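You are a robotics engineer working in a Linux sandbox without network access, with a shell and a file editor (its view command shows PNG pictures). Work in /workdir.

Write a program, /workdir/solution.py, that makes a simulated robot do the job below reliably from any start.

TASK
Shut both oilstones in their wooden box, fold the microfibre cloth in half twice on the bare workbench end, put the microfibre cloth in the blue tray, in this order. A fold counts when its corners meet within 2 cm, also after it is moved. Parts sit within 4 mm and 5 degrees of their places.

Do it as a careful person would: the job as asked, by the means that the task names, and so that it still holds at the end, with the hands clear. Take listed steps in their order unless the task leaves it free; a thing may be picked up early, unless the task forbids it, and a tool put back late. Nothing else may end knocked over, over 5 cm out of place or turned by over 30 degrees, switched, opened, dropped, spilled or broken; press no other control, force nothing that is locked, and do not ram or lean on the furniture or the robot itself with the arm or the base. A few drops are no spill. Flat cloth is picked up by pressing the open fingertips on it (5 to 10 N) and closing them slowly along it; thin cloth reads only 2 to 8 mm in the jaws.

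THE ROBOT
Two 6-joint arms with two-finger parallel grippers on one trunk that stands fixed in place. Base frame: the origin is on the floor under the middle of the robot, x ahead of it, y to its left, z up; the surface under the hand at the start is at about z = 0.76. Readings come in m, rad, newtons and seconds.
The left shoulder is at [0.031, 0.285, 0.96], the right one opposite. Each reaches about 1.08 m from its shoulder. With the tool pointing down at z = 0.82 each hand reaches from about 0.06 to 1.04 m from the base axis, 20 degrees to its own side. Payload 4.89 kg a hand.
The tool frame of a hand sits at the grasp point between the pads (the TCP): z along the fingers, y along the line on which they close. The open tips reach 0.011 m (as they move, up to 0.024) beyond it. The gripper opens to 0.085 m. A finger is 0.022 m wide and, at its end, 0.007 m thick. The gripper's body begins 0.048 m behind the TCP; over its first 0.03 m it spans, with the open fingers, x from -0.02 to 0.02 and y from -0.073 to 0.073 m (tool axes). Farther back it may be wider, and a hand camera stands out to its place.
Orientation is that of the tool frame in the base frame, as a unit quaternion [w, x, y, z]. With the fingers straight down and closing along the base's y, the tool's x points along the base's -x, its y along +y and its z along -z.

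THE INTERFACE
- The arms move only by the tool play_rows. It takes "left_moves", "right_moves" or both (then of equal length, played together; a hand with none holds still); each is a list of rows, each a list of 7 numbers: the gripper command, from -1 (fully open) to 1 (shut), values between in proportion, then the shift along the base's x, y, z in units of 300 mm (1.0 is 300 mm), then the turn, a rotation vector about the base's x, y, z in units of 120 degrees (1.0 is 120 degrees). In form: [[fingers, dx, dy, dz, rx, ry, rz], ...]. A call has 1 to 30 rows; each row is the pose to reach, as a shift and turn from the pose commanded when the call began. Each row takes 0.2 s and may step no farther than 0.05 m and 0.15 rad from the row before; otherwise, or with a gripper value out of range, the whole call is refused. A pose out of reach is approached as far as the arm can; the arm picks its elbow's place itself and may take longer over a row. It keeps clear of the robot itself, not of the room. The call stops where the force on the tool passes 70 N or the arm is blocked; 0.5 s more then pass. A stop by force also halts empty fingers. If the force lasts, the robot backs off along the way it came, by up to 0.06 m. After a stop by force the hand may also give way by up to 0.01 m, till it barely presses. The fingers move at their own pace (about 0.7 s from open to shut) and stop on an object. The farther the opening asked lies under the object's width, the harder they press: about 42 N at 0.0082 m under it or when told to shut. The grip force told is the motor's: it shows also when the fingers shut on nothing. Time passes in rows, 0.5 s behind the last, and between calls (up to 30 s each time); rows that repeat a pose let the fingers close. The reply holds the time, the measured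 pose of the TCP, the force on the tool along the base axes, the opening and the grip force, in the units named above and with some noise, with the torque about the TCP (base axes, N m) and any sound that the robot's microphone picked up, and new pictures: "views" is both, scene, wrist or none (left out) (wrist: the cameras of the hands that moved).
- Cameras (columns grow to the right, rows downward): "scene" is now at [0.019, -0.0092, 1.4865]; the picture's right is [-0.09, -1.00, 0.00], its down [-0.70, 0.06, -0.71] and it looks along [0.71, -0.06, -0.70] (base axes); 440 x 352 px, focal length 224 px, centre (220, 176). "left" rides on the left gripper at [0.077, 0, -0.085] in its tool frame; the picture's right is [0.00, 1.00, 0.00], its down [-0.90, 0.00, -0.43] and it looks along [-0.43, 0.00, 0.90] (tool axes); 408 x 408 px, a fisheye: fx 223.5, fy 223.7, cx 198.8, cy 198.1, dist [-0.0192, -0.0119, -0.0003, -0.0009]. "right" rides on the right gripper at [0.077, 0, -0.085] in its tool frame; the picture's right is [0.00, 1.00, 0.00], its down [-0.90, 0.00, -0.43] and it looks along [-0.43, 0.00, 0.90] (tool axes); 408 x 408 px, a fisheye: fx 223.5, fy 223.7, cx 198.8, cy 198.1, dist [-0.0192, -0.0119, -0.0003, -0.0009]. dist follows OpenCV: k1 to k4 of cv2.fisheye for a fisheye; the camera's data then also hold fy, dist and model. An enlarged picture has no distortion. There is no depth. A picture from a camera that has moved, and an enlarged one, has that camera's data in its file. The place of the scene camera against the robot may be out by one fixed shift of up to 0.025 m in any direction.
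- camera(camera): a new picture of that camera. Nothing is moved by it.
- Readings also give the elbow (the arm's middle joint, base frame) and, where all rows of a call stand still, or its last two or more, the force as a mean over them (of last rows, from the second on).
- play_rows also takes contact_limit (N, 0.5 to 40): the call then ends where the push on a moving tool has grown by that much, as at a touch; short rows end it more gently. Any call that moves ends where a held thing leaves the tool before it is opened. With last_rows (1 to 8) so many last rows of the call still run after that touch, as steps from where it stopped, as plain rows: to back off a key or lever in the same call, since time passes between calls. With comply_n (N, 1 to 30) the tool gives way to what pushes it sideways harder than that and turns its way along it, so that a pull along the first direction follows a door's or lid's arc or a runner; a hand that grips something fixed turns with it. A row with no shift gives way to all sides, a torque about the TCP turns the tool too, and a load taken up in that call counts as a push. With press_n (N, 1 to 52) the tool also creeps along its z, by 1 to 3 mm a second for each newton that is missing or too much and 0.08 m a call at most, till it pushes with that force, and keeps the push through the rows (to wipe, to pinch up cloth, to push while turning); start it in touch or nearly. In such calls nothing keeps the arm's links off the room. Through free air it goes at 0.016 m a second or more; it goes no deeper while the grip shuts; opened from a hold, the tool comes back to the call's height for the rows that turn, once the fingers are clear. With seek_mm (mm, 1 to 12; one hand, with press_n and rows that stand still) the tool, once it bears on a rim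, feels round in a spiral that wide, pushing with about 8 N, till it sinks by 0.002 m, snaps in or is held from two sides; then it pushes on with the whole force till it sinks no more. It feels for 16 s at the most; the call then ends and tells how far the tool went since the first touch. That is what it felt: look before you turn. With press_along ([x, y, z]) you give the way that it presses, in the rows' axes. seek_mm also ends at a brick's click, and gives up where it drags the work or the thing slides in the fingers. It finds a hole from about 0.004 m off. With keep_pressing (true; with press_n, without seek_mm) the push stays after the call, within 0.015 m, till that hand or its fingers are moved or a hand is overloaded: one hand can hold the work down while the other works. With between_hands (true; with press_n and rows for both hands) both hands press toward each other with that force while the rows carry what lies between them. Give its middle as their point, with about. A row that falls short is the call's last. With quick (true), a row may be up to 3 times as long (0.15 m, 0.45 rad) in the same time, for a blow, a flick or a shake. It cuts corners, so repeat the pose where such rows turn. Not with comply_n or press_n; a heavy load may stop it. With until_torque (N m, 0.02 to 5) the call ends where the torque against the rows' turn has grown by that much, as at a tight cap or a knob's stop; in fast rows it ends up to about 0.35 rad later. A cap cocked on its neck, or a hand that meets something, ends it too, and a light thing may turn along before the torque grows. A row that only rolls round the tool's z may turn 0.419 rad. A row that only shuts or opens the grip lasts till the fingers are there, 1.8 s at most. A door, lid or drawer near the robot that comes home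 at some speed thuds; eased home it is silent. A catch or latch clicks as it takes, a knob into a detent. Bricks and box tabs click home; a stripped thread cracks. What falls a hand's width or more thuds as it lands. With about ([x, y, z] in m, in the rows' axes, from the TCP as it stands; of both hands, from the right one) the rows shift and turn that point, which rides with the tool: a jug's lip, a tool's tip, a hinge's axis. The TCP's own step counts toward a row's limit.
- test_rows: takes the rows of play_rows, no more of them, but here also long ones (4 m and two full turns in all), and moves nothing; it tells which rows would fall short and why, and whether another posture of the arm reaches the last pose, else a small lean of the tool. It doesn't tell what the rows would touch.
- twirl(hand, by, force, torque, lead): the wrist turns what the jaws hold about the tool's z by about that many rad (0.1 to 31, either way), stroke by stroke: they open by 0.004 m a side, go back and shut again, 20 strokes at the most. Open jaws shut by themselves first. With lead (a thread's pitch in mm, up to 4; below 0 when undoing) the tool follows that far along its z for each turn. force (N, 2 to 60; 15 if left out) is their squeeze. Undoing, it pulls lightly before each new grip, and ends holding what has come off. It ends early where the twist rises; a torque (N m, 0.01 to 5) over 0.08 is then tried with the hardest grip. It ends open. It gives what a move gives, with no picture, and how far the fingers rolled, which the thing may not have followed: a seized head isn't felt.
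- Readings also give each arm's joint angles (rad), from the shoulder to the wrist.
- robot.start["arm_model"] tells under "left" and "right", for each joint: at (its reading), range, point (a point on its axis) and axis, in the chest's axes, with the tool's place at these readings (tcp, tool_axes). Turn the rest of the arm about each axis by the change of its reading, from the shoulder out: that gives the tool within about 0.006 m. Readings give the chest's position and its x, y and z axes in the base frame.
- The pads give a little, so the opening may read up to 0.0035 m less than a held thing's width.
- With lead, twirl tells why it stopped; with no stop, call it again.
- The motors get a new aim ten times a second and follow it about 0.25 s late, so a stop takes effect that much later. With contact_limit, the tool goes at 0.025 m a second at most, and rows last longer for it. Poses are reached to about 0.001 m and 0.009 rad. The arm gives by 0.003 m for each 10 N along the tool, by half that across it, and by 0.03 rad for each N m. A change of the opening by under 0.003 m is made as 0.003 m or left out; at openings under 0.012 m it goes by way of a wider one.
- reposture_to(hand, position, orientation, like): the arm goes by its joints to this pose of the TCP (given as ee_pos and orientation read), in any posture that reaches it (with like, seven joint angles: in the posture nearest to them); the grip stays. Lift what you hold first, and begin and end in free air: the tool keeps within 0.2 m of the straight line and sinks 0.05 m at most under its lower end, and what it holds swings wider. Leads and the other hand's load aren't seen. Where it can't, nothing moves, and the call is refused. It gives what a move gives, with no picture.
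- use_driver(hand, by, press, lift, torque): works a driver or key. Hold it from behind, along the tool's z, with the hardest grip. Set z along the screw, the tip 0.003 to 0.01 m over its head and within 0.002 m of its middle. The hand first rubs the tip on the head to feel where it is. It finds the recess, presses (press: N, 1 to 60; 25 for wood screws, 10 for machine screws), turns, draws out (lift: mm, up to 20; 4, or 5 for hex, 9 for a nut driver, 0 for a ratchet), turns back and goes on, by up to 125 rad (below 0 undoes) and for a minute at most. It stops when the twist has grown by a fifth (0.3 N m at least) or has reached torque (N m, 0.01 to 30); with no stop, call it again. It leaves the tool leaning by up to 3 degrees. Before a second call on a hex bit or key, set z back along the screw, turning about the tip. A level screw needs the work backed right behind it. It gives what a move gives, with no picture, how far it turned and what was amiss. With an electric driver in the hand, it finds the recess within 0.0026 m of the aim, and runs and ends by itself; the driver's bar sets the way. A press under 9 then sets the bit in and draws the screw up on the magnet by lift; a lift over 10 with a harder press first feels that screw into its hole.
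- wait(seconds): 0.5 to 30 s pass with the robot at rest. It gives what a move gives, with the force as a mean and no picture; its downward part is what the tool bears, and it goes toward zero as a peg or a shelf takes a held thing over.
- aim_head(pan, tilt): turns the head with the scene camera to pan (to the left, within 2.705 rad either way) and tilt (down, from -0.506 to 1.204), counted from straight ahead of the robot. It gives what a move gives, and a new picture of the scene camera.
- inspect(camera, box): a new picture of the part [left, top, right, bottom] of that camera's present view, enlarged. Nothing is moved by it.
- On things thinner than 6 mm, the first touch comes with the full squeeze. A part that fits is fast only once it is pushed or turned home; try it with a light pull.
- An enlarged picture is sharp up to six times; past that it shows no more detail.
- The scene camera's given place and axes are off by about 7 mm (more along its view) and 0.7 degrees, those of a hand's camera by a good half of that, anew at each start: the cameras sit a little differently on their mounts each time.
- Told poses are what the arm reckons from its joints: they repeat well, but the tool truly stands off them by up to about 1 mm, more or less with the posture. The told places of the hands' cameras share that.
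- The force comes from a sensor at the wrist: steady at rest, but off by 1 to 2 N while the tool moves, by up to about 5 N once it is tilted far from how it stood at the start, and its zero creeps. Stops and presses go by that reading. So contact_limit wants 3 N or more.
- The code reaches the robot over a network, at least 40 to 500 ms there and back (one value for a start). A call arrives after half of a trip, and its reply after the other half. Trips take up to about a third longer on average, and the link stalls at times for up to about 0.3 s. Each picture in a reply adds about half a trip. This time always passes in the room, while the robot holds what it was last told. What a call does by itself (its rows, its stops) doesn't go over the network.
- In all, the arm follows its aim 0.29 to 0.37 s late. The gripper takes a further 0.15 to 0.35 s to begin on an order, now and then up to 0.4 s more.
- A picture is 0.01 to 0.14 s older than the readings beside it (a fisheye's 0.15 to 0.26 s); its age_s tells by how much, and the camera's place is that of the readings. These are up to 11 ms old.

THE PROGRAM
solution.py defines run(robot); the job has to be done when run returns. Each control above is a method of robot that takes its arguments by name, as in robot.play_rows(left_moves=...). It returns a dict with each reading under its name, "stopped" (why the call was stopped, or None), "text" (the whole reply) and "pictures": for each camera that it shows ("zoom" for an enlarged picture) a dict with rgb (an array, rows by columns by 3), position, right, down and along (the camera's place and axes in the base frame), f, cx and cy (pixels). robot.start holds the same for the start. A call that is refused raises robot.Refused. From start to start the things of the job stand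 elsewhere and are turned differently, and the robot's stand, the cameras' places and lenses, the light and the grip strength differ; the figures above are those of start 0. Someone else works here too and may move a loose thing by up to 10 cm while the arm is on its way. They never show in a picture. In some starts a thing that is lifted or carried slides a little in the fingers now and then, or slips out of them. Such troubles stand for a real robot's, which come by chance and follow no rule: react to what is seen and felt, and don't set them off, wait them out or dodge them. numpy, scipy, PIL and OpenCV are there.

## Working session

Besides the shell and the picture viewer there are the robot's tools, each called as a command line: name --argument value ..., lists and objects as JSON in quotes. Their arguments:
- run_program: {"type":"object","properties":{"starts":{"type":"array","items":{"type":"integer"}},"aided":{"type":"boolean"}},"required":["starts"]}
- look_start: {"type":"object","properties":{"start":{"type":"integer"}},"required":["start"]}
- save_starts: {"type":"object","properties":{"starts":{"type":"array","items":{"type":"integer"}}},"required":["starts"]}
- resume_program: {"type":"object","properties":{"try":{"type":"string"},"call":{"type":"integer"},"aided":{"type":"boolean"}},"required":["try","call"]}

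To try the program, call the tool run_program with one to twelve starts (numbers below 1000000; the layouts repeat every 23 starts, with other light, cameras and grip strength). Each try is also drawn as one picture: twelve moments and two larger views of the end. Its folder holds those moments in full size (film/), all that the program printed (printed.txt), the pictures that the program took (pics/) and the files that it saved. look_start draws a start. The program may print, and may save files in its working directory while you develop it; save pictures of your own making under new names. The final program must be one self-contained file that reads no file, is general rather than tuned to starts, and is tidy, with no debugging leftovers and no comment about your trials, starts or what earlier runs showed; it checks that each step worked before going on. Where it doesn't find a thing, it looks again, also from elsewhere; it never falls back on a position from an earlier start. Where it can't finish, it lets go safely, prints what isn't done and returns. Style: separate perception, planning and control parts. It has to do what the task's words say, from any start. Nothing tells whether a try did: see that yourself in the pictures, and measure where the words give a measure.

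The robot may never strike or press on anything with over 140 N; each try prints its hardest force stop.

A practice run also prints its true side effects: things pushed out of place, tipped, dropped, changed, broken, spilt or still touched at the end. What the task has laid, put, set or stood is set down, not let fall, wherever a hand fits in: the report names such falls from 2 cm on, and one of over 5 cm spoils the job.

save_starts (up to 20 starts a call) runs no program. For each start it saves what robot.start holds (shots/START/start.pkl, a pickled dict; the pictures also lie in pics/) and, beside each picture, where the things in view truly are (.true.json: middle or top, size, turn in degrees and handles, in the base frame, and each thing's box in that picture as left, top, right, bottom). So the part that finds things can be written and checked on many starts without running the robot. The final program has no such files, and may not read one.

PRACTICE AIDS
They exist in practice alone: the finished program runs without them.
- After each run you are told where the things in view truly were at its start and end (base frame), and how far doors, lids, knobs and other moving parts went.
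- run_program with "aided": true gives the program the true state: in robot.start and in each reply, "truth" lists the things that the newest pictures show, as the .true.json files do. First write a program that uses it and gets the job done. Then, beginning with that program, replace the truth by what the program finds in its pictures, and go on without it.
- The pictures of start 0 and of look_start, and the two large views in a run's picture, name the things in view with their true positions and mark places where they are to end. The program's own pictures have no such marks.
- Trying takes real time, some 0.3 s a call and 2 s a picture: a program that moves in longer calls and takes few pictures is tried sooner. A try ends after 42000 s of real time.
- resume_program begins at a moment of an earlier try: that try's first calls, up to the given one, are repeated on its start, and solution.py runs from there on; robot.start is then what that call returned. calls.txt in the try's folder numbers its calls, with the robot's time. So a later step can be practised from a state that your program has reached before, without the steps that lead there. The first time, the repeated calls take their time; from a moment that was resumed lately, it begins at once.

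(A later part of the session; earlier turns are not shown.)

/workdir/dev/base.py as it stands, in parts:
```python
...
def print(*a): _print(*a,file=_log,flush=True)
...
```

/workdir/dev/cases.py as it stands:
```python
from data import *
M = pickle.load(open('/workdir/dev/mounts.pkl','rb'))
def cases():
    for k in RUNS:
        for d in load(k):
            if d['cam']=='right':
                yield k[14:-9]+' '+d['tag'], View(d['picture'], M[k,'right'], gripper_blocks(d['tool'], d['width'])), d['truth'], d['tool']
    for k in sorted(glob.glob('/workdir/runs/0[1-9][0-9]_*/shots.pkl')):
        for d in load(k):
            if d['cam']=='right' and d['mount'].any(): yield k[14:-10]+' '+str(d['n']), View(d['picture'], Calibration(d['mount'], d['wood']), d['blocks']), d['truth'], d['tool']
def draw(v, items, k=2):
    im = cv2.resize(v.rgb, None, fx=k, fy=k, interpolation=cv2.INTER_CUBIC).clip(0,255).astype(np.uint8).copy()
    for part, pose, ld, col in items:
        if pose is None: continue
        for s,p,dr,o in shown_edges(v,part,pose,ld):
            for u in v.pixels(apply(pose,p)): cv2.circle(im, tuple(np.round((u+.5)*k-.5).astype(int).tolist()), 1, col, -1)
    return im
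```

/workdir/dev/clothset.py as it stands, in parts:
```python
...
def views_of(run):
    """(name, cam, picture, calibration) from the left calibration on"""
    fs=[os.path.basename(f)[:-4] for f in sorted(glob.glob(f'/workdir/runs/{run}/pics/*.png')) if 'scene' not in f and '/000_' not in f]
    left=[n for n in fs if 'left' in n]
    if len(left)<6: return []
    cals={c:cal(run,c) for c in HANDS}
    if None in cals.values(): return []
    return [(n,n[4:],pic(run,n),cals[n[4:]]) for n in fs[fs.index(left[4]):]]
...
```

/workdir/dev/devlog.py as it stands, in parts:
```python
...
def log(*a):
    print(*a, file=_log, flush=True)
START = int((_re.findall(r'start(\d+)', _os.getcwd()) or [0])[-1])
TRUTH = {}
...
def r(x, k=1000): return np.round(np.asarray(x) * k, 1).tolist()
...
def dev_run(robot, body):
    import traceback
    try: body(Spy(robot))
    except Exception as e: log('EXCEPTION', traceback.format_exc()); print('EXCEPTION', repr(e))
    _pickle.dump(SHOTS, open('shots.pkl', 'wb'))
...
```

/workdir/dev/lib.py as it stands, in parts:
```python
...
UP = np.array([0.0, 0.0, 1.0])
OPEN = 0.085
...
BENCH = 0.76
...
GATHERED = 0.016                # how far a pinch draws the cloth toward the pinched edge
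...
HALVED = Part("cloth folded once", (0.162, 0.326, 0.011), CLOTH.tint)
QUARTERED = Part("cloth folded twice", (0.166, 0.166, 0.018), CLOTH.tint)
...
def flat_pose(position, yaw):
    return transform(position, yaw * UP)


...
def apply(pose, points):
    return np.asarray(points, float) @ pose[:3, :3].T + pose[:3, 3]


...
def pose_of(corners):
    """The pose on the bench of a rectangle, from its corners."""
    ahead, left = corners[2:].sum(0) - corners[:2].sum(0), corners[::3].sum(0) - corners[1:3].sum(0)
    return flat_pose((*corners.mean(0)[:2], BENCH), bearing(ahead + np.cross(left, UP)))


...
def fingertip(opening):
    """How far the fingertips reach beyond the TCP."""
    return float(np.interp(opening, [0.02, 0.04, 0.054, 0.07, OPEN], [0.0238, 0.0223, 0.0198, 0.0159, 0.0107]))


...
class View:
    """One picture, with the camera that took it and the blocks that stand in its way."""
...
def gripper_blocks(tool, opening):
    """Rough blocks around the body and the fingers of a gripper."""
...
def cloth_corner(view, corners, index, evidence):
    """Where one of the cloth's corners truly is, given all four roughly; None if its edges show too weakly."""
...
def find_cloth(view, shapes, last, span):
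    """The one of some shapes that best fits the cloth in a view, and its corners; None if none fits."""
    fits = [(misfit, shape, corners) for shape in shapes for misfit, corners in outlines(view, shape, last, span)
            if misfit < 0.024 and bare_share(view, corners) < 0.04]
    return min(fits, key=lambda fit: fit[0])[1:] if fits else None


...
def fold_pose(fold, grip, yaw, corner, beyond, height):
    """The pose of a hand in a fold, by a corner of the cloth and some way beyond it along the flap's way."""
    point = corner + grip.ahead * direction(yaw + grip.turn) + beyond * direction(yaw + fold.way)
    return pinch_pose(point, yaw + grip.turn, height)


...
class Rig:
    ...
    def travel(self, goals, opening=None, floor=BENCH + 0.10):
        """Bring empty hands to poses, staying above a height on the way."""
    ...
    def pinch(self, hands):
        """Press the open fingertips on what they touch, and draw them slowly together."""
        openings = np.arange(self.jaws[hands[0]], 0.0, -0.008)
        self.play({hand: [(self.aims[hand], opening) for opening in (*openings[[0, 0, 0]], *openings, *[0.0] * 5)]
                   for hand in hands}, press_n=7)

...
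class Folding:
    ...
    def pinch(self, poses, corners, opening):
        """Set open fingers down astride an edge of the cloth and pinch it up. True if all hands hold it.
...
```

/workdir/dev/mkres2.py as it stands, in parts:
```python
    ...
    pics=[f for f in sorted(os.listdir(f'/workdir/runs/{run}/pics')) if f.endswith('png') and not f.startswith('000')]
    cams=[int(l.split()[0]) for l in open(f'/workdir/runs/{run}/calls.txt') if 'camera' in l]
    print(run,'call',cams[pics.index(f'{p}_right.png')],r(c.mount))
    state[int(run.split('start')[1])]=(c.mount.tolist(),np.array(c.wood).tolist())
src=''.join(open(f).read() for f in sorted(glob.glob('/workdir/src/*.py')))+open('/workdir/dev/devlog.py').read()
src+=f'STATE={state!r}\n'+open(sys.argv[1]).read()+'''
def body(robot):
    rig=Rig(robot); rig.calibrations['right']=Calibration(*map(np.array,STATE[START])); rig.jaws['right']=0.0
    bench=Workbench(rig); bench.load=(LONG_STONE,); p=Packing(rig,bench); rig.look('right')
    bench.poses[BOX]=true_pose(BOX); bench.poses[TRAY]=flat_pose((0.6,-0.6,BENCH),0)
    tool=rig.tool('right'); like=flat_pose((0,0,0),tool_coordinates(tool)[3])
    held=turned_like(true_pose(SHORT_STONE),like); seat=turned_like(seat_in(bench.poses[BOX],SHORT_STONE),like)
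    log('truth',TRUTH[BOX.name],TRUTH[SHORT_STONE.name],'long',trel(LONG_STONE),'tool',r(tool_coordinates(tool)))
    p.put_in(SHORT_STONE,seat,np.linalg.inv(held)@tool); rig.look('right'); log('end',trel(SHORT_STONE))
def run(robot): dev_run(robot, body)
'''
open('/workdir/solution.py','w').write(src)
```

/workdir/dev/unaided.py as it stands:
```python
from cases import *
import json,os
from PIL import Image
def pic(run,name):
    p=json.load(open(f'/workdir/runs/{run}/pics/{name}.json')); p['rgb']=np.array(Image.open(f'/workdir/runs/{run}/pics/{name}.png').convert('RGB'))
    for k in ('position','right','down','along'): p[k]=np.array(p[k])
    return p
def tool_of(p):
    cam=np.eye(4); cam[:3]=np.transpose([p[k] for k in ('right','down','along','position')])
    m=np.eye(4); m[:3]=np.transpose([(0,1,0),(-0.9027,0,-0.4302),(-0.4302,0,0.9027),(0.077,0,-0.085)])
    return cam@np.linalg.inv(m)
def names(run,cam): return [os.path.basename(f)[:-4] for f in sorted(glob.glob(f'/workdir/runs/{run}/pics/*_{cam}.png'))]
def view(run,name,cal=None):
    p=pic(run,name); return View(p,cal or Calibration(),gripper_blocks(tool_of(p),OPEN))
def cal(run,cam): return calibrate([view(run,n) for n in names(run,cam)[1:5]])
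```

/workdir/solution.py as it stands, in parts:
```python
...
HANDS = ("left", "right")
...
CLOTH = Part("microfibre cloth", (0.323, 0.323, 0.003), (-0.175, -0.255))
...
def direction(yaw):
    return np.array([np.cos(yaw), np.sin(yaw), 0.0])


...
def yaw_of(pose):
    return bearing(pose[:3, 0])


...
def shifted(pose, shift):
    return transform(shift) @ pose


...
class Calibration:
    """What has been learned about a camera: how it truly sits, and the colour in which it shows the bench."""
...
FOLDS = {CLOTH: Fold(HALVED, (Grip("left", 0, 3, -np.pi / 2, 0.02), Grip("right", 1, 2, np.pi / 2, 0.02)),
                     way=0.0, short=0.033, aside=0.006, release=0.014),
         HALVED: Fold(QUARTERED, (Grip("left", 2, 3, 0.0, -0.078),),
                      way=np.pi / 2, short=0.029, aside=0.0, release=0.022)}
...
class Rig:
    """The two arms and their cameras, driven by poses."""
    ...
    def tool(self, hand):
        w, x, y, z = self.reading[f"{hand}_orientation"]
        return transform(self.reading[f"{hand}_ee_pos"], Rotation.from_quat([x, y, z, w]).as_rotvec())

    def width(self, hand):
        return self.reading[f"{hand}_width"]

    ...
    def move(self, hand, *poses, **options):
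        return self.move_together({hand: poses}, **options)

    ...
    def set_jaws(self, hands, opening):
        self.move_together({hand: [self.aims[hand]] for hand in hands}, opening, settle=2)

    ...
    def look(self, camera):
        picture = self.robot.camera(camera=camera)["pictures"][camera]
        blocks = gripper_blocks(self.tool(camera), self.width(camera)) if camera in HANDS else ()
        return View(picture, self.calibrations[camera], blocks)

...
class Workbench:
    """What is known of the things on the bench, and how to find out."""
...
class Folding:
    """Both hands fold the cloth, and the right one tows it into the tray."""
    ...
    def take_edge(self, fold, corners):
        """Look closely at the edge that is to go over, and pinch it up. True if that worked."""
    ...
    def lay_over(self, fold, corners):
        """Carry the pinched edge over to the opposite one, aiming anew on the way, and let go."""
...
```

```bash
cd /workdir/dev && cat > t_gap2.py <<'EOF'
from clothset import *
import sys
def two(run):
    vs=views_of(run); L=[x for x in vs if x[1]=='left']
    wide,above,touch,mid,after=L[-5:]
    V=lambda x,w=OPEN: View(x[2],x[3],gripper_blocks(tool_of(x[2]),w))
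    g=lambda x: flat_pose((*(tool_of(x[2])[:2,3]-(0.04,0)),BENCH),0)
    f=find_cloth(V(wide),[HALVED],g(wide),.5)
    if not f: return run
    K=f[1]; P=pose_of(K); ey=P[:3,1]
    c2=cloth_corner(V(above),K,2,.25); c1=cloth_corner(V(touch,.04),K,1,.12)
    K2=K-GATHERED*ey; c3=cloth_corner(V(mid,.007),K2,3,.25)
    q=find_cloth(V(after),[QUARTERED],g(after),.5)
    tip=apply(tool_of(touch[2]),fingertip(0)*UP)
    loc=lambda p: None if p is None else r((p-K[3])@ey)
    return run+' K y %s  above c2 %s touch c1 %s tip %s  mid c3 %s  after %s'%([loc(k) for k in K],loc(c2),loc(c1),loc(tip),loc(c3),None if not q else [loc(k) for k in q[1]])
if __name__=='__main__':
    for x in Pool(2).map(two,[os.path.basename(d) for k in sys.argv[1:] for d in sorted(glob.glob(f'/workdir/runs/{k}*'))]): print(x)
EOF
OMP_NUM_THREADS=1 python t_gap2.py 045_ 044_start23020; grep -n camera ../runs/045_start23034/calls.txt | tail -14 | tr '\n' ' '
```

```text
045_start23017 K y [-2.1, -330.7, -325.5, 0.0]  above c2 -329.6 touch c1 -330.7 tip -314.1  mid c3 -11.9  after [-6.9, -169.5, -174.5, -7.4]
045_start23025 K y [-0.5, -329.9, -323.8, 0.0]  above c2 -329.6 touch c1 -329.8 tip -312.4  mid c3 -13.2  after [-10.9, -169.4, -172.7, -10.4]
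045_start23026 K y [-1.9, -330.4, -325.9, 0.0]  above c2 -328.8 touch c1 -331.3 tip -313.9  mid c3 -14.2  after [-14.8, -173.7, -174.2, -11.5]
045_start23027 K y [-2.2, -329.7, -326.0, 0.0]  above c2 -329.9 touch c1 -330.6 tip -312.8  mid c3 -15.8  after [-0.0, -167.0, -170.3, -5.6]
045_start23028 K y [-2.8, -331.0, -325.8, 0.0]  above c2 -329.7 touch c1 -331.0 tip -314.0  mid c3 -13.6  after [-14.8, -173.7, -175.1, -14.3]
045_start23029 K y [-4.3, -329.8, -325.8, 0.0]  above c2 -330.8 touch c1 -331.7 tip -314.2  mid c3 -13.0  after [-12.2, -170.7, -175.0, -13.0]
045_start23030 K y [-2.8, -331.2, -324.7, 0.0]  above c2 -330.7 touch c1 -331.0 tip -313.6  mid c3 -12.7  after [-8.5, -168.4, -175.9, -10.6]
045_start23031 K y [-2.7, -329.4, -325.4, 0.0]  above c2 -329.4 touch c1 -330.4 tip -313.8  mid c3 -13.9  after [-11.2, -171.2, -175.2, -14.4]
045_start23032 K y [-2.5, -330.1, -326.0, 0.0]  above c2 -330.0 touch c1 -331.0 tip -314.3  mid c3 -14.1  after [-10.4, -171.2, -173.2, -9.4]
045_start23033 K y [-2.1, -330.7, -324.6, 0.0]  above c2 -329.4 touch c1 -328.7 tip -312.9  mid c3 -13.0  after [-11.4, -171.4, -173.3, -12.3]
045_start23034 K y [-2.7, -332.7, -327.0, 0.0]  above c2 -326.9 touch c1 -333.5 tip -310.7  mid c3 None  after [-0.8, -167.6, -167.2, -1.4]
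045_start23035 K y [-1.9, -331.0, -326.1, 0.0]  above c2 -328.9 touch c1 -329.9 tip -314.2  mid c3 -13.1  after [-7.8, -170.7, -174.0, -12.1]
044_start23020 K y [-2.7, -331.1, -325.8, 0.0]  above c2 -327.7 touch c1 -331.1 tip -313.7  mid c3 -13.0  after [-10.6, -171.4, -176.5, -13.4]
84:84 171.9 s camera 88:88 188.4 s camera 89:89 188.7 s camera 95:95 205.8 s camera 97:97 209.4 s camera 100:100 214.0 s camera 103:103 222.0 s camera 109:109 234.2 s camera 112:112 242.6 s camera 114:114 247.6 s camera 116:116 252.5 s camera 120:120 260.3 s camera 127:127 282.2 s camera 129:129 284.2 s camera 
```

```bash
cd /workdir/dev && cat > mkres3.py <<'EOF'
# resume harness: cloth folded once, at the wide picture before the second fold. mkres3.py override run ...
import sys; sys.path.insert(0,'/workdir/dev')
from unaided import *
state={}
for run in sys.argv[2:]:
    pics=[f for f in sorted(os.listdir(f'/workdir/runs/{run}/pics')) if f.endswith('png') and not f.startswith('000')]
    cams=[int(l.split()[0]) for l in open(f'/workdir/runs/{run}/calls.txt') if 'camera' in l]
    n=names(run,'left')[-5]; cs={h:cal(run,h) for h in HANDS}
    print(run,'call',cams[pics.index(n+'.png')])
    v=view(run,n,cs['left']); K=find_cloth(v,[HALVED],flat_pose((*(tool_of(v.picture)[:2,3]-(0.04,0)),BENCH),0),.5)[1]
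    state[int(run.split('start')[1])]=({h:(c.mount.tolist(),np.array(c.wood).tolist()) for h,c in cs.items()},K.tolist())
src=''.join(open(f).read() for f in sorted(glob.glob('/workdir/src/*.py')))+open('/workdir/dev/devlog.py').read()
src+=f'STATE={state!r}\n'+'''
def stage(rig, tag, P, origin, zoom=False):
    rig.look('left')
    K=np.array(TRUTH[CLOTH.name]['own_corners']); loc=lambda p: ((p-origin)*(1,1,0))@P[:3,:3]+(p[...,2:]-BENCH)*UP
    q=loc(K); t=loc(apply(rig.tool('left'),fingertip(rig.width('left'))*UP))
    text=f"{tag:10s} y {r(q[:,1])} z {r(q[:,2])} gap {r([q[1,1]-q[0,1],q[2,1]-q[3,1]])} dx {r([q[1,0]-q[0,0],q[2,0]-q[3,0]])} tip {r(t)} w {r(rig.width('left'))} f {rig.reading['left_wrist_force']}"
    log(text); print(text)
'''+open(sys.argv[1]).read()+'''
def body(robot):
    rig=Rig(robot); cs,K=STATE[START]; K=np.array(K)
    for h,c in cs.items(): rig.calibrations[h]=Calibration(*map(np.array,c))
    bench=Workbench(rig); bench.poses[CLOTH]=pose_of(K); f=Folding(rig,bench)
    trial(rig,bench,f,K)
def run(robot): dev_run(robot, body)
'''
open('/workdir/solution.py','w').write(src)
EOF
cat > o1.py <<'EOF'
def trial(rig,bench,f,K):
    P=pose_of(K); o=K[3]; fold=FOLDS[HALVED]
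    S=lambda tag: stage(rig,tag,P,o)
    S('start')
    def stroke_out(hands, way):
        S('laid'); rig.robot.inspect(camera='left',box=[80,60,320,300])
        rig.set_jaws(hands, 0.04); S('opened'); rig.robot.inspect(camera='left',box=[80,60,320,300])
        a=rig.aims['left']
        rig.move('left',shifted(a,0.008*UP),step=0.014); S('raised')
        rig.move('left',shifted(a,0.008*UP+0.045*way),step=0.014); S('stroked'); rig.robot.inspect(camera='left',box=[80,60,320,300])
        rig.move('left',shifted(a,0.08*UP+0.055*way),step=0.014); S('clear')
    f.stroke_out=stroke_out
    assert f.take_edge(fold,K); S('pinched'); rig.robot.inspect(camera='left',box=[80,60,320,300])
    f.lay_over(fold,K-GATHERED*direction(yaw_of(P)+fold.way))
EOF
python mkres3.py o1.py 045_start23034 045_start23027 045_start23025
```

```text
045_start23034 call 95
045_start23027 call 97
045_start23025 call 95
```

resume_program --try "045_start23034" --call 95 --aided true

```text
start 23034: the program ran to its end; ended at 233 s after 24 calls; force stops 0; side effects: none; picture: runs/046_start23034/film.png
truly, at the start (base frame, m): wooden box middle [0.913, -0.071, 0.769], turned -75.0 degrees; long oilstone middle [0.664, -0.268, 0.776], turned -87.0 degrees; short oilstone middle [0.667, -0.371, 0.776], turned -87.0 degrees; wooden lid middle [0.765, -0.312, 0.775], turned -91.0 degrees; microfibre cloth middle [0.817, 0.199, 0.763], its own corners [[0.643, 0.36, 0.763], [0.658, 0.037, 0.764], [0.981, 0.045, 0.763], [0.966, 0.367, 0.765]], 100% lying open; bare workbench end top [0.76, -0.04, 0.76], turned -90.0 degrees; hone tray top [0.715, -0.317, 0.764], turned -89.0 degrees; blue tray middle [0.715, -0.317, 0.77], turned -89.0 degrees
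truly, at the end (base frame, m): wooden box middle [0.912, -0.071, 0.769], turned -75.0 degrees; wooden lid middle [0.912, -0.071, 0.789], turned -75.0 degrees; microfibre cloth middle [0.717, 0.275, 0.772], its own corners [[0.792, 0.356, 0.77], [0.787, 0.368, 0.772], [0.785, 0.365, 0.781], [0.793, 0.349, 0.764]], 28% lying open; bare workbench end top [0.76, -0.04, 0.76], turned -90.0 degrees; hone tray top [0.715, -0.317, 0.764], turned -89.0 degrees; charger clip jaw middle [0.86, 0.419, 0.772], turned to -0.0 degrees (shut 0.0, open 22.0); charger clip middle [0.861, 0.417, 0.766], turned -80.0 degrees; charger lead middle [0.832, 0.533, 0.786]; old battery charger middle [0.948, 0.524, 0.827], turned -80.0 degrees; old water pump middle [0.765, 0.711, 0.84], turned -90.0 degrees; blue tray middle [0.715, -0.317, 0.77], turned -89.0 degrees
truly, parts that move: charger clip jaw turns from 0 (shut) to 22 (open) degrees: -0 at the start, -0 to -0 on the way, -0 at the end
start      y [-3.9, -323.6, -333.5, -10.2] z [16.0, 16.0, 3.0, 5.0] gap [-319.7, -323.3] dx [-3.6, -8.9] tip [-51.4, -167.5, 266.0] w 85.3 f [-0.1, 0.7, 0.7]
pinched    y [-19.0, -340.1, -346.7, -25.3] z [16.0, 19.0, 3.0, 5.0] gap [-321.1, -321.4] dx [-11.7, -20.8] tip [-79.7, -312.5, 5.5] w 7.1 f [0.5, 2.5, 7.1]
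laid       y [-17.1, -58.4, -81.5, -23.2] z [14.0, 51.0, 35.0, 5.0] gap [-41.3, -58.3] dx [-10.3, -23.7] tip [-79.2, -43.8, 22.7] w 6.8 f [-0.2, -0.4, 1.7]
opened     y [-17.1, -11.6, -18.5, -23.2] z [14.0, 39.0, 49.0, 5.0] gap [5.5, 4.8] dx [-6.6, -9.6] tip [-79.0, -43.8, 23.3] w 40.0 f [-0.4, 0.3, 1.1]
raised     y [-17.1, -11.6, -19.5, -23.2] z [14.0, 40.0, 50.0, 5.0] gap [5.5, 3.8] dx [-6.6, -9.7] tip [-79.1, -43.7, 31.5] w 40.0 f [-0.3, 0.4, 0.1]
stroked    y [-16.2, -3.8, -6.7, -23.2] z [10.0, 12.0, 21.0, 4.0] gap [12.4, 16.6] dx [-4.0, -6.7] tip [-79.0, 1.3, 31.1] w 40.0 f [-0.2, 0.4, 0.7]
clear      y [-16.2, -3.8, -6.7, -23.2] z [10.0, 12.0, 21.0, 4.0] gap [12.4, 16.6] dx [-4.0, -6.7] tip [-79.0, 11.9, 104.2] w 40.0 f [-0.3, 0.4, 0.0]
```

resume_program --try "045_start23027" --call 97 --aided true

```text
start 23027: the program ran to its end; ended at 243 s after 24 calls; force stops 0; side effects: none; picture: runs/047_start23027/film.png
truly, at the start (base frame, m): wooden box middle [0.941, -0.167, 0.769], turned -3.0 degrees; long oilstone middle [0.821, -0.322, 0.776], turned -173.0 degrees; short oilstone middle [0.718, -0.333, 0.776], turned -173.0 degrees; wooden lid middle [0.785, -0.426, 0.775], turned -177.0 degrees; microfibre cloth middle [0.787, 0.144, 0.763], its own corners [[0.62, 0.312, 0.763], [0.621, -0.011, 0.764], [0.944, -0.017, 0.763], [0.943, 0.306, 0.765]], 100% lying open; bare workbench end top [0.81, -0.09, 0.76], turned -90.0 degrees; hone tray top [0.775, -0.377, 0.764], turned -175.0 degrees; blue tray middle [0.775, -0.377, 0.77], turned -175.0 degrees
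truly, at the end (base frame, m): wooden box middle [0.941, -0.166, 0.769], turned -3.0 degrees; wooden lid middle [0.942, -0.166, 0.789], turned 177.0 degrees; microfibre cloth middle [0.734, 0.219, 0.772], its own corners [[0.812, 0.302, 0.77], [0.813, 0.302, 0.776], [0.81, 0.294, 0.785], [0.81, 0.298, 0.764]], 27% lying open; bare workbench end top [0.81, -0.09, 0.76], turned -90.0 degrees; hone tray top [0.775, -0.377, 0.764], turned -175.0 degrees; charger clip jaw middle [0.91, 0.37, 0.772], turned to -0.0 degrees (shut 0.0, open 22.0); charger clip middle [0.911, 0.367, 0.766], turned -80.0 degrees; charger lead middle [0.882, 0.483, 0.786]; old battery charger middle [0.998, 0.475, 0.827], turned -80.0 degrees; old water pump middle [0.815, 0.661, 0.84], turned -90.0 degrees; blue tray middle [0.775, -0.377, 0.77], turned -175.0 degrees
truly, parts that move: charger clip jaw turns from 0 (shut) to 22 (open) degrees: -0 at the start, -0 to -0 on the way, -0 at the end
start      y [-0.5, -321.5, -329.4, -6.5] z [16.0, 17.0, 3.0, 5.0] gap [-321.0, -323.0] dx [-4.1, -5.1] tip [-47.1, -164.2, 266.2] w 85.2 f [0.7, 1.2, -0.3]
pinched    y [-16.5, -337.3, -343.2, -21.5] z [16.0, 22.0, 3.0, 5.0] gap [-320.8, -321.7] dx [-12.1, -15.1] tip [-76.8, -314.7, 6.7] w 8.1 f [1.3, 1.2, 6.9]
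laid       y [-12.5, -51.2, -80.9, -16.5] z [15.0, 56.0, 43.0, 5.0] gap [-38.7, -64.5] dx [-11.0, -22.6] tip [-71.3, -43.1, 22.4] w 7.2 f [0.6, -0.4, 0.7]
opened     y [-12.5, -13.5, -23.4, -17.5] z [14.0, 25.0, 35.0, 5.0] gap [-1.0, -6.0] dx [-1.0, -1.2] tip [-71.3, -42.9, 23.0] w 40.5 f [0.9, 0.2, 0.2]
raised     y [-12.5, -13.5, -23.4, -17.5] z [14.0, 25.0, 36.0, 5.0] gap [-1.0, -6.0] dx [-1.0, -1.2] tip [-71.6, -42.9, 31.3] w 40.5 f [0.3, 0.5, -0.2]
stroked    y [-12.5, -12.5, -20.5, -16.5] z [10.0, 16.0, 25.0, 4.0] gap [-0.0, -4.0] dx [1.0, -0.1] tip [-71.5, 2.0, 31.4] w 40.5 f [-0.3, -0.2, 0.0]
clear      y [-12.5, -12.5, -20.5, -16.5] z [10.0, 16.0, 25.0, 4.0] gap [-0.0, -4.0] dx [1.0, -0.1] tip [-71.6, 11.8, 103.4] w 40.5 f [0.3, 1.0, -0.4]
```

resume_program --try "045_start23025" --call 95 --aided true

```text
start 23025: the program ran to its end; ended at 220 s after 24 calls; force stops 0; side effects: none; picture: runs/048_start23025/film.png
truly, at the start (base frame, m): wooden box middle [0.877, -0.127, 0.769], turned 65.0 degrees; long oilstone middle [0.594, -0.26, 0.776], turned -82.0 degrees; short oilstone middle [0.608, -0.362, 0.776], turned -82.0 degrees; wooden lid middle [0.699, -0.294, 0.775], turned -86.0 degrees; microfibre cloth middle [0.736, 0.16, 0.763], its own corners [[0.557, 0.315, 0.763], [0.582, -0.007, 0.764], [0.904, 0.011, 0.763], [0.88, 0.333, 0.765]], 100% lying open; bare workbench end top [0.71, -0.04, 0.76], turned -90.0 degrees; hone tray top [0.65, -0.304, 0.764], turned -84.0 degrees; blue tray middle [0.65, -0.304, 0.77], turned -84.0 degrees
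truly, at the end (base frame, m): wooden box middle [0.877, -0.128, 0.769], turned 65.0 degrees; wooden lid middle [0.877, -0.127, 0.789], turned -115.0 degrees; microfibre cloth middle [0.643, 0.228, 0.772], its own corners [[0.712, 0.318, 0.772], [0.711, 0.319, 0.778], [0.71, 0.311, 0.785], [0.715, 0.313, 0.765]], 27% lying open; bare workbench end top [0.71, -0.04, 0.76], turned -90.0 degrees; hone tray top [0.65, -0.304, 0.764], turned -84.0 degrees; charger clip jaw middle [0.81, 0.419, 0.772], turned to -0.0 degrees (shut 0.0, open 22.0); charger clip middle [0.811, 0.417, 0.766], turned -80.0 degrees; charger lead middle [0.782, 0.533, 0.786]; blue tray middle [0.65, -0.304, 0.77], turned -84.0 degrees; old battery charger middle [0.898, 0.524, 0.827], turned -80.0 degrees; old water pump middle [0.715, 0.711, 0.84], turned -90.0 degrees
truly, parts that move: charger clip jaw turns from 0 (shut) to 22 (open) degrees: -0 at the start, -0 to -0 on the way, -0 at the end
start      y [0.3, -319.6, -328.4, -5.2] z [15.0, 11.0, 3.0, 5.0] gap [-319.9, -323.2] dx [0.5, -5.9] tip [-47.2, -167.6, 265.6] w 84.7 f [0.3, -0.2, -0.1]
pinched    y [-13.8, -336.1, -341.7, -19.3] z [16.0, 10.0, 3.0, 5.0] gap [-322.3, -322.4] dx [-5.8, -13.9] tip [-77.2, -313.2, 6.2] w 8.4 f [-0.9, -0.8, 7.1]
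laid       y [-11.9, -51.7, -77.8, -17.3] z [15.0, 56.0, 48.0, 5.0] gap [-39.8, -60.5] dx [-13.4, -26.7] tip [-76.3, -42.5, 22.2] w 7.6 f [0.5, -0.8, 1.4]
opened     y [-11.9, -13.7, -21.6, -17.3] z [14.0, 30.0, 36.0, 5.0] gap [-1.8, -4.2] dx [-2.2, -7.5] tip [-76.4, -42.7, 23.7] w 39.5 f [0.1, -0.5, 1.2]
raised     y [-11.9, -13.8, -21.7, -17.3] z [14.0, 29.0, 36.0, 5.0] gap [-1.9, -4.3] dx [-1.2, -6.5] tip [-76.5, -42.9, 31.1] w 39.5 f [-0.1, -0.2, -0.1]
stroked    y [-12.0, -10.9, -18.8, -17.3] z [12.0, 18.0, 25.0, 5.0] gap [1.1, -1.4] dx [-0.9, -5.2] tip [-75.7, 3.1, 31.8] w 39.5 f [0.0, -0.2, 0.5]
clear      y [-12.0, -10.9, -18.8, -17.3] z [12.0, 18.0, 25.0, 5.0] gap [1.1, -1.4] dx [-0.9, -5.2] tip [-76.5, 12.8, 103.7] w 39.5 f [0.4, -0.5, 0.0]
```

```bash
cd /workdir/dev && ls ../runs | tail -3 && cat > o2.py <<'EOF'
RUN=int(_re.findall(r'(\d+)_start', _os.getcwd())[-1])
DEPTH={49:15,50:12,51:9,52:21,53:18,54:12,55:9,56:6,57:18,58:12,59:9}[RUN]/1000
def trial(rig,bench,f,K):
    P=pose_of(K); o=K[3]; fold=FOLDS[HALVED]; grip=fold.grips[0]; yaw=yaw_of(P)
    S=lambda tag: stage(rig,tag,P,o)
    rig.look('left'); T=np.array(TRUTH[CLOTH.name]['own_corners']); print('DEPTH',DEPTH)
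    c=K[2]+((T[2]-K[2])@P[:3,1])*P[:3,1]
    rig.travel({'left':fold_pose(fold,grip,yaw,c,0.012,0.07)},OPEN)
    assert f.pinch({'left':fold_pose(fold,grip,yaw,c,DEPTH,0.0)},K,0.04); S('pinched')
    f.lay_over(fold,K-GATHERED*direction(yaw+fold.way)); S('clear')
EOF
python mkres3.py o2.py 045_start23034 045_start23027 045_start23025
```

```text
046_start23034
047_start23027
048_start23025
045_start23034 call 95
045_start23027 call 97
045_start23025 call 95
```

resume_program --try "045_start23034" --call 95 --aided true

```text
start 23034: the program ran to its end; ended at 230 s after 13 calls; force stops 0; side effects: none; picture: runs/049_start23034/film.png
truly, at the start (base frame, m): wooden box middle [0.913, -0.071, 0.769], turned -75.0 degrees; long oilstone middle [0.664, -0.268, 0.776], turned -87.0 degrees; short oilstone middle [0.667, -0.371, 0.776], turned -87.0 degrees; wooden lid middle [0.765, -0.312, 0.775], turned -91.0 degrees; microfibre cloth middle [0.817, 0.199, 0.763], its own corners [[0.643, 0.36, 0.763], [0.658, 0.037, 0.764], [0.981, 0.045, 0.763], [0.966, 0.367, 0.765]], 100% lying open; bare workbench end top [0.76, -0.04, 0.76], turned -90.0 degrees; hone tray top [0.715, -0.317, 0.764], turned -89.0 degrees; blue tray middle [0.715, -0.317, 0.77], turned -89.0 degrees
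truly, at the end (base frame, m): wooden box middle [0.912, -0.071, 0.769], turned -75.0 degrees; wooden lid middle [0.912, -0.071, 0.789], turned -75.0 degrees; microfibre cloth middle [0.718, 0.271, 0.772], its own corners [[0.792, 0.356, 0.769], [0.789, 0.36, 0.775], [0.788, 0.353, 0.784], [0.793, 0.35, 0.764]], 27% lying open; bare workbench end top [0.76, -0.04, 0.76], turned -90.0 degrees; hone tray top [0.715, -0.317, 0.764], turned -89.0 degrees; charger clip jaw middle [0.86, 0.419, 0.772], turned to -0.0 degrees (shut 0.0, open 22.0); charger clip middle [0.861, 0.417, 0.766], turned -80.0 degrees; charger lead middle [0.832, 0.533, 0.786]; old battery charger middle [0.948, 0.524, 0.827], turned -80.0 degrees; old water pump middle [0.765, 0.711, 0.84], turned -90.0 degrees; blue tray middle [0.715, -0.317, 0.77], turned -89.0 degrees
truly, parts that move: charger clip jaw turns from 0 (shut) to 22 (open) degrees: -0 at the start, -0 to -0 on the way, -0 at the end
DEPTH 0.015
pinched    y [-18.9, -338.4, -346.9, -25.2] z [16.0, 22.0, 3.0, 5.0] gap [-319.5, -321.7] dx [-6.6, -16.8] tip [-81.8, -318.2, 5.7] w 5.9 f [0.5, 0.5, 6.7]
clear      y [-16.2, -12.0, -18.9, -22.2] z [9.0, 15.0, 24.0, 4.0] gap [4.2, 3.4] dx [-2.7, -4.7] tip [-79.1, 11.8, 103.7] w 40.3 f [-0.4, 0.3, 0.1]
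```

resume_program --try "045_start23034" --call 95 --aided true

```text
start 23034: the program ran to its end; ended at 234 s after 13 calls; force stops 0; side effects: none; picture: runs/050_start23034/film.png
truly, at the start (base frame, m): wooden box middle [0.913, -0.071, 0.769], turned -75.0 degrees; long oilstone middle [0.664, -0.268, 0.776], turned -87.0 degrees; short oilstone middle [0.667, -0.371, 0.776], turned -87.0 degrees; wooden lid middle [0.765, -0.312, 0.775], turned -91.0 degrees; microfibre cloth middle [0.817, 0.199, 0.763], its own corners [[0.643, 0.36, 0.763], [0.658, 0.037, 0.764], [0.981, 0.045, 0.763], [0.966, 0.367, 0.765]], 100% lying open; bare workbench end top [0.76, -0.04, 0.76], turned -90.0 degrees; hone tray top [0.715, -0.317, 0.764], turned -89.0 degrees; blue tray middle [0.715, -0.317, 0.77], turned -89.0 degrees
truly, at the end (base frame, m): wooden box middle [0.912, -0.071, 0.769], turned -75.0 degrees; wooden lid middle [0.912, -0.071, 0.789], turned -75.0 degrees; microfibre cloth middle [0.719, 0.268, 0.772], its own corners [[0.793, 0.356, 0.77], [0.791, 0.354, 0.776], [0.789, 0.348, 0.785], [0.794, 0.35, 0.764]], 27% lying open; bare workbench end top [0.76, -0.04, 0.76], turned -90.0 degrees; hone tray top [0.715, -0.317, 0.764], turned -89.0 degrees; charger clip jaw middle [0.86, 0.419, 0.772], turned to -0.0 degrees (shut 0.0, open 22.0); charger clip middle [0.861, 0.417, 0.766], turned -80.0 degrees; charger lead middle [0.832, 0.533, 0.786]; old battery charger middle [0.948, 0.524, 0.827], turned -80.0 degrees; old water pump middle [0.765, 0.711, 0.84], turned -90.0 degrees; blue tray middle [0.715, -0.317, 0.77], turned -89.0 degrees
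truly, parts that move: charger clip jaw turns from 0 (shut) to 22 (open) degrees: -0 at the start, -0 to -0 on the way, -0 at the end
DEPTH 0.012
pinched    y [-20.0, -339.5, -349.1, -26.3] z [16.0, 20.0, 3.0, 5.0] gap [-319.5, -322.8] dx [-6.6, -15.9] tip [-82.0, -321.3, 5.1] w 8.1 f [-1.7, 2.1, 7.3]
clear      y [-16.3, -18.1, -23.9, -22.3] z [10.0, 16.0, 25.0, 4.0] gap [-1.8, -1.6] dx [-2.2, -5.1] tip [-78.7, 10.5, 101.6] w 40.3 f [-0.5, 0.3, -0.2]
```

resume_program --try "045_start23034" --call 95 --aided true

```text
start 23034: the program ran to its end; ended at 234 s after 13 calls; force stops 0; side effects: none; picture: runs/051_start23034/film.png
truly, at the start (base frame, m): wooden box middle [0.913, -0.071, 0.769], turned -75.0 degrees; long oilstone middle [0.664, -0.268, 0.776], turned -87.0 degrees; short oilstone middle [0.667, -0.371, 0.776], turned -87.0 degrees; wooden lid middle [0.765, -0.312, 0.775], turned -91.0 degrees; microfibre cloth middle [0.817, 0.199, 0.763], its own corners [[0.643, 0.36, 0.763], [0.658, 0.037, 0.764], [0.981, 0.045, 0.763], [0.966, 0.367, 0.765]], 100% lying open; bare workbench end top [0.76, -0.04, 0.76], turned -90.0 degrees; hone tray top [0.715, -0.317, 0.764], turned -89.0 degrees; blue tray middle [0.715, -0.317, 0.77], turned -89.0 degrees
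truly, at the end (base frame, m): wooden box middle [0.912, -0.071, 0.769], turned -75.0 degrees; wooden lid middle [0.912, -0.071, 0.789], turned -75.0 degrees; microfibre cloth middle [0.719, 0.268, 0.772], its own corners [[0.793, 0.355, 0.77], [0.79, 0.355, 0.775], [0.788, 0.349, 0.784], [0.794, 0.349, 0.764]], 27% lying open; bare workbench end top [0.76, -0.04, 0.76], turned -90.0 degrees; hone tray top [0.715, -0.317, 0.764], turned -89.0 degrees; charger clip jaw middle [0.86, 0.419, 0.772], turned to -0.0 degrees (shut 0.0, open 22.0); charger clip middle [0.861, 0.417, 0.766], turned -80.0 degrees; charger lead middle [0.832, 0.533, 0.786]; old battery charger middle [0.948, 0.524, 0.827], turned -80.0 degrees; old water pump middle [0.765, 0.711, 0.84], turned -90.0 degrees; blue tray middle [0.715, -0.317, 0.77], turned -89.0 degrees
truly, parts that move: charger clip jaw turns from 0 (shut) to 22 (open) degrees: -0 at the start, -0 to -0 on the way, -0 at the end
DEPTH 0.009
pinched    y [-19.0, -339.6, -349.2, -26.3] z [16.0, 20.0, 3.0, 5.0] gap [-320.6, -322.8] dx [-5.7, -14.9] tip [-81.8, -323.8, 5.4] w 7.1 f [-0.2, 2.2, 7.2]
clear      y [-17.3, -17.0, -22.8, -23.3] z [10.0, 15.0, 24.0, 4.0] gap [0.2, 0.5] dx [-3.0, -6.0] tip [-79.2, 10.5, 103.9] w 39.7 f [-0.4, 0.4, 0.0]
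```

resume_program --try "045_start23025" --call 95 --aided true

```text
start 23025: the program ran to its end; ended at 217 s after 13 calls; force stops 0; side effects: none; picture: runs/052_start23025/film.png
truly, at the start (base frame, m): wooden box middle [0.877, -0.127, 0.769], turned 65.0 degrees; long oilstone middle [0.594, -0.26, 0.776], turned -82.0 degrees; short oilstone middle [0.608, -0.362, 0.776], turned -82.0 degrees; wooden lid middle [0.699, -0.294, 0.775], turned -86.0 degrees; microfibre cloth middle [0.736, 0.16, 0.763], its own corners [[0.557, 0.315, 0.763], [0.582, -0.007, 0.764], [0.904, 0.011, 0.763], [0.88, 0.333, 0.765]], 100% lying open; bare workbench end top [0.71, -0.04, 0.76], turned -90.0 degrees; hone tray top [0.65, -0.304, 0.764], turned -84.0 degrees; blue tray middle [0.65, -0.304, 0.77], turned -84.0 degrees
truly, at the end (base frame, m): wooden box middle [0.877, -0.128, 0.769], turned 65.0 degrees; wooden lid middle [0.877, -0.127, 0.789], turned -115.0 degrees; microfibre cloth middle [0.643, 0.232, 0.772], its own corners [[0.711, 0.319, 0.771], [0.71, 0.326, 0.777], [0.71, 0.319, 0.784], [0.714, 0.313, 0.765]], 28% lying open; bare workbench end top [0.71, -0.04, 0.76], turned -90.0 degrees; hone tray top [0.65, -0.304, 0.764], turned -84.0 degrees; charger clip jaw middle [0.81, 0.419, 0.772], turned to -0.0 degrees (shut 0.0, open 22.0); charger clip middle [0.811, 0.417, 0.766], turned -80.0 degrees; charger lead middle [0.782, 0.533, 0.786]; blue tray middle [0.65, -0.304, 0.77], turned -84.0 degrees; old battery charger middle [0.898, 0.524, 0.827], turned -80.0 degrees; old water pump middle [0.715, 0.711, 0.84], turned -90.0 degrees
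truly, parts that move: charger clip jaw turns from 0 (shut) to 22 (open) degrees: -0 at the start, -0 to -0 on the way, -0 at the end
DEPTH 0.021
pinched    y [-14.8, -336.7, -342.5, -20.3] z [16.0, 9.0, 3.0, 5.0] gap [-321.9, -322.2] dx [-8.8, -15.8] tip [-77.9, -308.0, 5.6] w 6.5 f [-0.5, -0.1, 7.1]
clear      y [-10.9, -3.9, -10.8, -17.2] z [11.0, 17.0, 24.0, 5.0] gap [7.1, 6.4] dx [-0.2, -3.3] tip [-76.9, 11.3, 103.7] w 39.9 f [0.2, -0.5, 0.1]
```

resume_program --try "045_start23025" --call 95 --aided true

```text
start 23025: the program ran to its end; ended at 218 s after 13 calls; force stops 0; side effects: none; picture: runs/053_start23025/film.png
truly, at the start (base frame, m): wooden box middle [0.877, -0.127, 0.769], turned 65.0 degrees; long oilstone middle [0.594, -0.26, 0.776], turned -82.0 degrees; short oilstone middle [0.608, -0.362, 0.776], turned -82.0 degrees; wooden lid middle [0.699, -0.294, 0.775], turned -86.0 degrees; microfibre cloth middle [0.736, 0.16, 0.763], its own corners [[0.557, 0.315, 0.763], [0.582, -0.007, 0.764], [0.904, 0.011, 0.763], [0.88, 0.333, 0.765]], 100% lying open; bare workbench end top [0.71, -0.04, 0.76], turned -90.0 degrees; hone tray top [0.65, -0.304, 0.764], turned -84.0 degrees; blue tray middle [0.65, -0.304, 0.77], turned -84.0 degrees
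truly, at the end (base frame, m): wooden box middle [0.877, -0.128, 0.769], turned 65.0 degrees; wooden lid middle [0.877, -0.127, 0.789], turned -115.0 degrees; microfibre cloth middle [0.643, 0.233, 0.772], its own corners [[0.712, 0.317, 0.771], [0.711, 0.324, 0.776], [0.71, 0.322, 0.783], [0.715, 0.312, 0.764]], 28% lying open; bare workbench end top [0.71, -0.04, 0.76], turned -90.0 degrees; hone tray top [0.65, -0.304, 0.764], turned -84.0 degrees; charger clip jaw middle [0.81, 0.419, 0.772], turned to -0.0 degrees (shut 0.0, open 22.0); charger clip middle [0.811, 0.417, 0.766], turned -80.0 degrees; charger lead middle [0.782, 0.533, 0.786]; blue tray middle [0.65, -0.304, 0.77], turned -84.0 degrees; old battery charger middle [0.898, 0.524, 0.827], turned -80.0 degrees; old water pump middle [0.715, 0.711, 0.84], turned -90.0 degrees
truly, parts that move: charger clip jaw turns from 0 (shut) to 22 (open) degrees: -0 at the start, -0 to -0 on the way, -0 at the end
DEPTH 0.018
pinched    y [-15.8, -336.7, -343.4, -21.3] z [15.0, 10.0, 3.0, 5.0] gap [-320.9, -322.1] dx [-8.7, -16.8] tip [-77.6, -310.3, 5.9] w 8.4 f [-0.6, 1.9, 7.7]
clear      y [-13.0, -6.0, -7.9, -18.3] z [11.0, 16.0, 23.0, 4.0] gap [7.1, 10.5] dx [-0.2, -3.9] tip [-76.0, 10.9, 103.7] w 40.3 f [0.1, -0.3, -0.2]
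```

resume_program --try "045_start23025" --call 95 --aided true

```text
start 23025: the program ran to its end; ended at 222 s after 13 calls; force stops 0; side effects: none; picture: runs/054_start23025/film.png
truly, at the start (base frame, m): wooden box middle [0.877, -0.127, 0.769], turned 65.0 degrees; long oilstone middle [0.594, -0.26, 0.776], turned -82.0 degrees; short oilstone middle [0.608, -0.362, 0.776], turned -82.0 degrees; wooden lid middle [0.699, -0.294, 0.775], turned -86.0 degrees; microfibre cloth middle [0.736, 0.16, 0.763], its own corners [[0.557, 0.315, 0.763], [0.582, -0.007, 0.764], [0.904, 0.011, 0.763], [0.88, 0.333, 0.765]], 100% lying open; bare workbench end top [0.71, -0.04, 0.76], turned -90.0 degrees; hone tray top [0.65, -0.304, 0.764], turned -84.0 degrees; blue tray middle [0.65, -0.304, 0.77], turned -84.0 degrees
truly, at the end (base frame, m): wooden box middle [0.877, -0.128, 0.769], turned 65.0 degrees; wooden lid middle [0.877, -0.127, 0.789], turned -115.0 degrees; microfibre cloth middle [0.642, 0.23, 0.772], its own corners [[0.711, 0.32, 0.772], [0.709, 0.32, 0.778], [0.709, 0.314, 0.785], [0.714, 0.315, 0.765]], 27% lying open; bare workbench end top [0.71, -0.04, 0.76], turned -90.0 degrees; hone tray top [0.65, -0.304, 0.764], turned -84.0 degrees; charger clip jaw middle [0.81, 0.419, 0.772], turned to -0.0 degrees (shut 0.0, open 22.0); charger clip middle [0.811, 0.417, 0.766], turned -80.0 degrees; charger lead middle [0.782, 0.533, 0.786]; blue tray middle [0.65, -0.304, 0.77], turned -84.0 degrees; old battery charger middle [0.898, 0.524, 0.827], turned -80.0 degrees; old water pump middle [0.715, 0.711, 0.84], turned -90.0 degrees
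truly, parts that move: charger clip jaw turns from 0 (shut) to 22 (open) degrees: -0 at the start, -0 to -0 on the way, -0 at the end
DEPTH 0.012
pinched    y [-13.7, -335.3, -342.8, -20.2] z [15.0, 14.0, 3.0, 5.0] gap [-321.6, -322.6] dx [-2.7, -11.9] tip [-77.6, -316.0, 5.7] w 8.4 f [-0.6, 1.4, 6.4]
clear      y [-10.0, -9.7, -15.7, -15.2] z [12.0, 18.0, 25.0, 5.0] gap [0.2, -0.5] dx [-2.0, -5.1] tip [-79.0, 12.0, 103.0] w 39.9 f [0.4, -0.8, 0.0]
```

resume_program --try "045_start23025" --call 95 --aided true

```text
start 23025: the program ran to its end; ended at 219 s after 13 calls; force stops 0; side effects: none; picture: runs/055_start23025/film.png
truly, at the start (base frame, m): wooden box middle [0.877, -0.127, 0.769], turned 65.0 degrees; long oilstone middle [0.594, -0.26, 0.776], turned -82.0 degrees; short oilstone middle [0.608, -0.362, 0.776], turned -82.0 degrees; wooden lid middle [0.699, -0.294, 0.775], turned -86.0 degrees; microfibre cloth middle [0.736, 0.16, 0.763], its own corners [[0.557, 0.315, 0.763], [0.582, -0.007, 0.764], [0.904, 0.011, 0.763], [0.88, 0.333, 0.765]], 100% lying open; bare workbench end top [0.71, -0.04, 0.76], turned -90.0 degrees; hone tray top [0.65, -0.304, 0.764], turned -84.0 degrees; blue tray middle [0.65, -0.304, 0.77], turned -84.0 degrees
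truly, at the end (base frame, m): wooden box middle [0.877, -0.128, 0.769], turned 65.0 degrees; wooden lid middle [0.877, -0.127, 0.789], turned -115.0 degrees; microfibre cloth middle [0.643, 0.228, 0.772], its own corners [[0.711, 0.319, 0.773], [0.709, 0.317, 0.778], [0.709, 0.311, 0.785], [0.714, 0.314, 0.765]], 27% lying open; bare workbench end top [0.71, -0.04, 0.76], turned -90.0 degrees; hone tray top [0.65, -0.304, 0.764], turned -84.0 degrees; charger clip jaw middle [0.81, 0.419, 0.772], turned to -0.0 degrees (shut 0.0, open 22.0); charger clip middle [0.811, 0.417, 0.766], turned -80.0 degrees; charger lead middle [0.782, 0.533, 0.786]; blue tray middle [0.65, -0.304, 0.77], turned -84.0 degrees; old battery charger middle [0.898, 0.524, 0.827], turned -80.0 degrees; old water pump middle [0.715, 0.711, 0.84], turned -90.0 degrees
truly, parts that move: charger clip jaw turns from 0 (shut) to 22 (open) degrees: -0 at the start, -0 to -0 on the way, -0 at the end
DEPTH 0.009
pinched    y [-15.8, -336.4, -344.9, -22.3] z [15.0, 18.0, 3.0, 5.0] gap [-320.6, -322.6] dx [-2.6, -11.9] tip [-77.4, -319.6, 5.6] w 5.3 f [1.5, -0.9, 6.6]
clear      y [-10.9, -12.7, -18.7, -16.2] z [13.0, 18.0, 25.0, 5.0] gap [-1.8, -2.4] dx [-2.2, -5.3] tip [-78.8, 10.8, 101.2] w 40.3 f [0.2, -0.2, -0.1]
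```

resume_program --try "045_start23025" --call 95 --aided true

```text
start 23025: the program ran to its end; ended at 218 s after 13 calls; force stops 0; side effects: none; picture: runs/056_start23025/film.png
truly, at the start (base frame, m): wooden box middle [0.877, -0.127, 0.769], turned 65.0 degrees; long oilstone middle [0.594, -0.26, 0.776], turned -82.0 degrees; short oilstone middle [0.608, -0.362, 0.776], turned -82.0 degrees; wooden lid middle [0.699, -0.294, 0.775], turned -86.0 degrees; microfibre cloth middle [0.736, 0.16, 0.763], its own corners [[0.557, 0.315, 0.763], [0.582, -0.007, 0.764], [0.904, 0.011, 0.763], [0.88, 0.333, 0.765]], 100% lying open; bare workbench end top [0.71, -0.04, 0.76], turned -90.0 degrees; hone tray top [0.65, -0.304, 0.764], turned -84.0 degrees; blue tray middle [0.65, -0.304, 0.77], turned -84.0 degrees
truly, at the end (base frame, m): wooden box middle [0.877, -0.128, 0.769], turned 65.0 degrees; wooden lid middle [0.877, -0.127, 0.789], turned -115.0 degrees; microfibre cloth middle [0.653, 0.198, 0.772], its own corners [[0.709, 0.312, 0.775], [0.703, 0.302, 0.778], [0.78, 0.139, 0.763], [0.713, 0.307, 0.765]], 35% lying open; bare workbench end top [0.71, -0.04, 0.76], turned -90.0 degrees; hone tray top [0.65, -0.304, 0.764], turned -84.0 degrees; charger clip jaw middle [0.81, 0.419, 0.772], turned to -0.0 degrees (shut 0.0, open 22.0); charger clip middle [0.811, 0.417, 0.766], turned -80.0 degrees; charger lead middle [0.782, 0.533, 0.786]; blue tray middle [0.65, -0.304, 0.77], turned -84.0 degrees; old battery charger middle [0.898, 0.524, 0.827], turned -80.0 degrees; old water pump middle [0.715, 0.711, 0.84], turned -90.0 degrees
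truly, parts that move: charger clip jaw turns from 0 (shut) to 22 (open) degrees: -0 at the start, -0 to -0 on the way, -0 at the end
DEPTH 0.006
pinched    y [-17.6, -338.2, -345.5, -23.1] z [15.0, 18.0, 3.0, 5.0] gap [-320.6, -322.4] dx [-2.6, -13.9] tip [-77.3, -322.0, 7.2] w 3.4 f [-0.4, 2.0, 6.9]
clear      y [-17.7, -27.0, -197.3, -23.1] z [15.0, 18.0, 3.0, 5.0] gap [-9.3, -174.2] dx [-7.0, 48.5] tip [-80.5, 8.1, 101.5] w 39.9 f [0.0, 0.0, 0.1]
```

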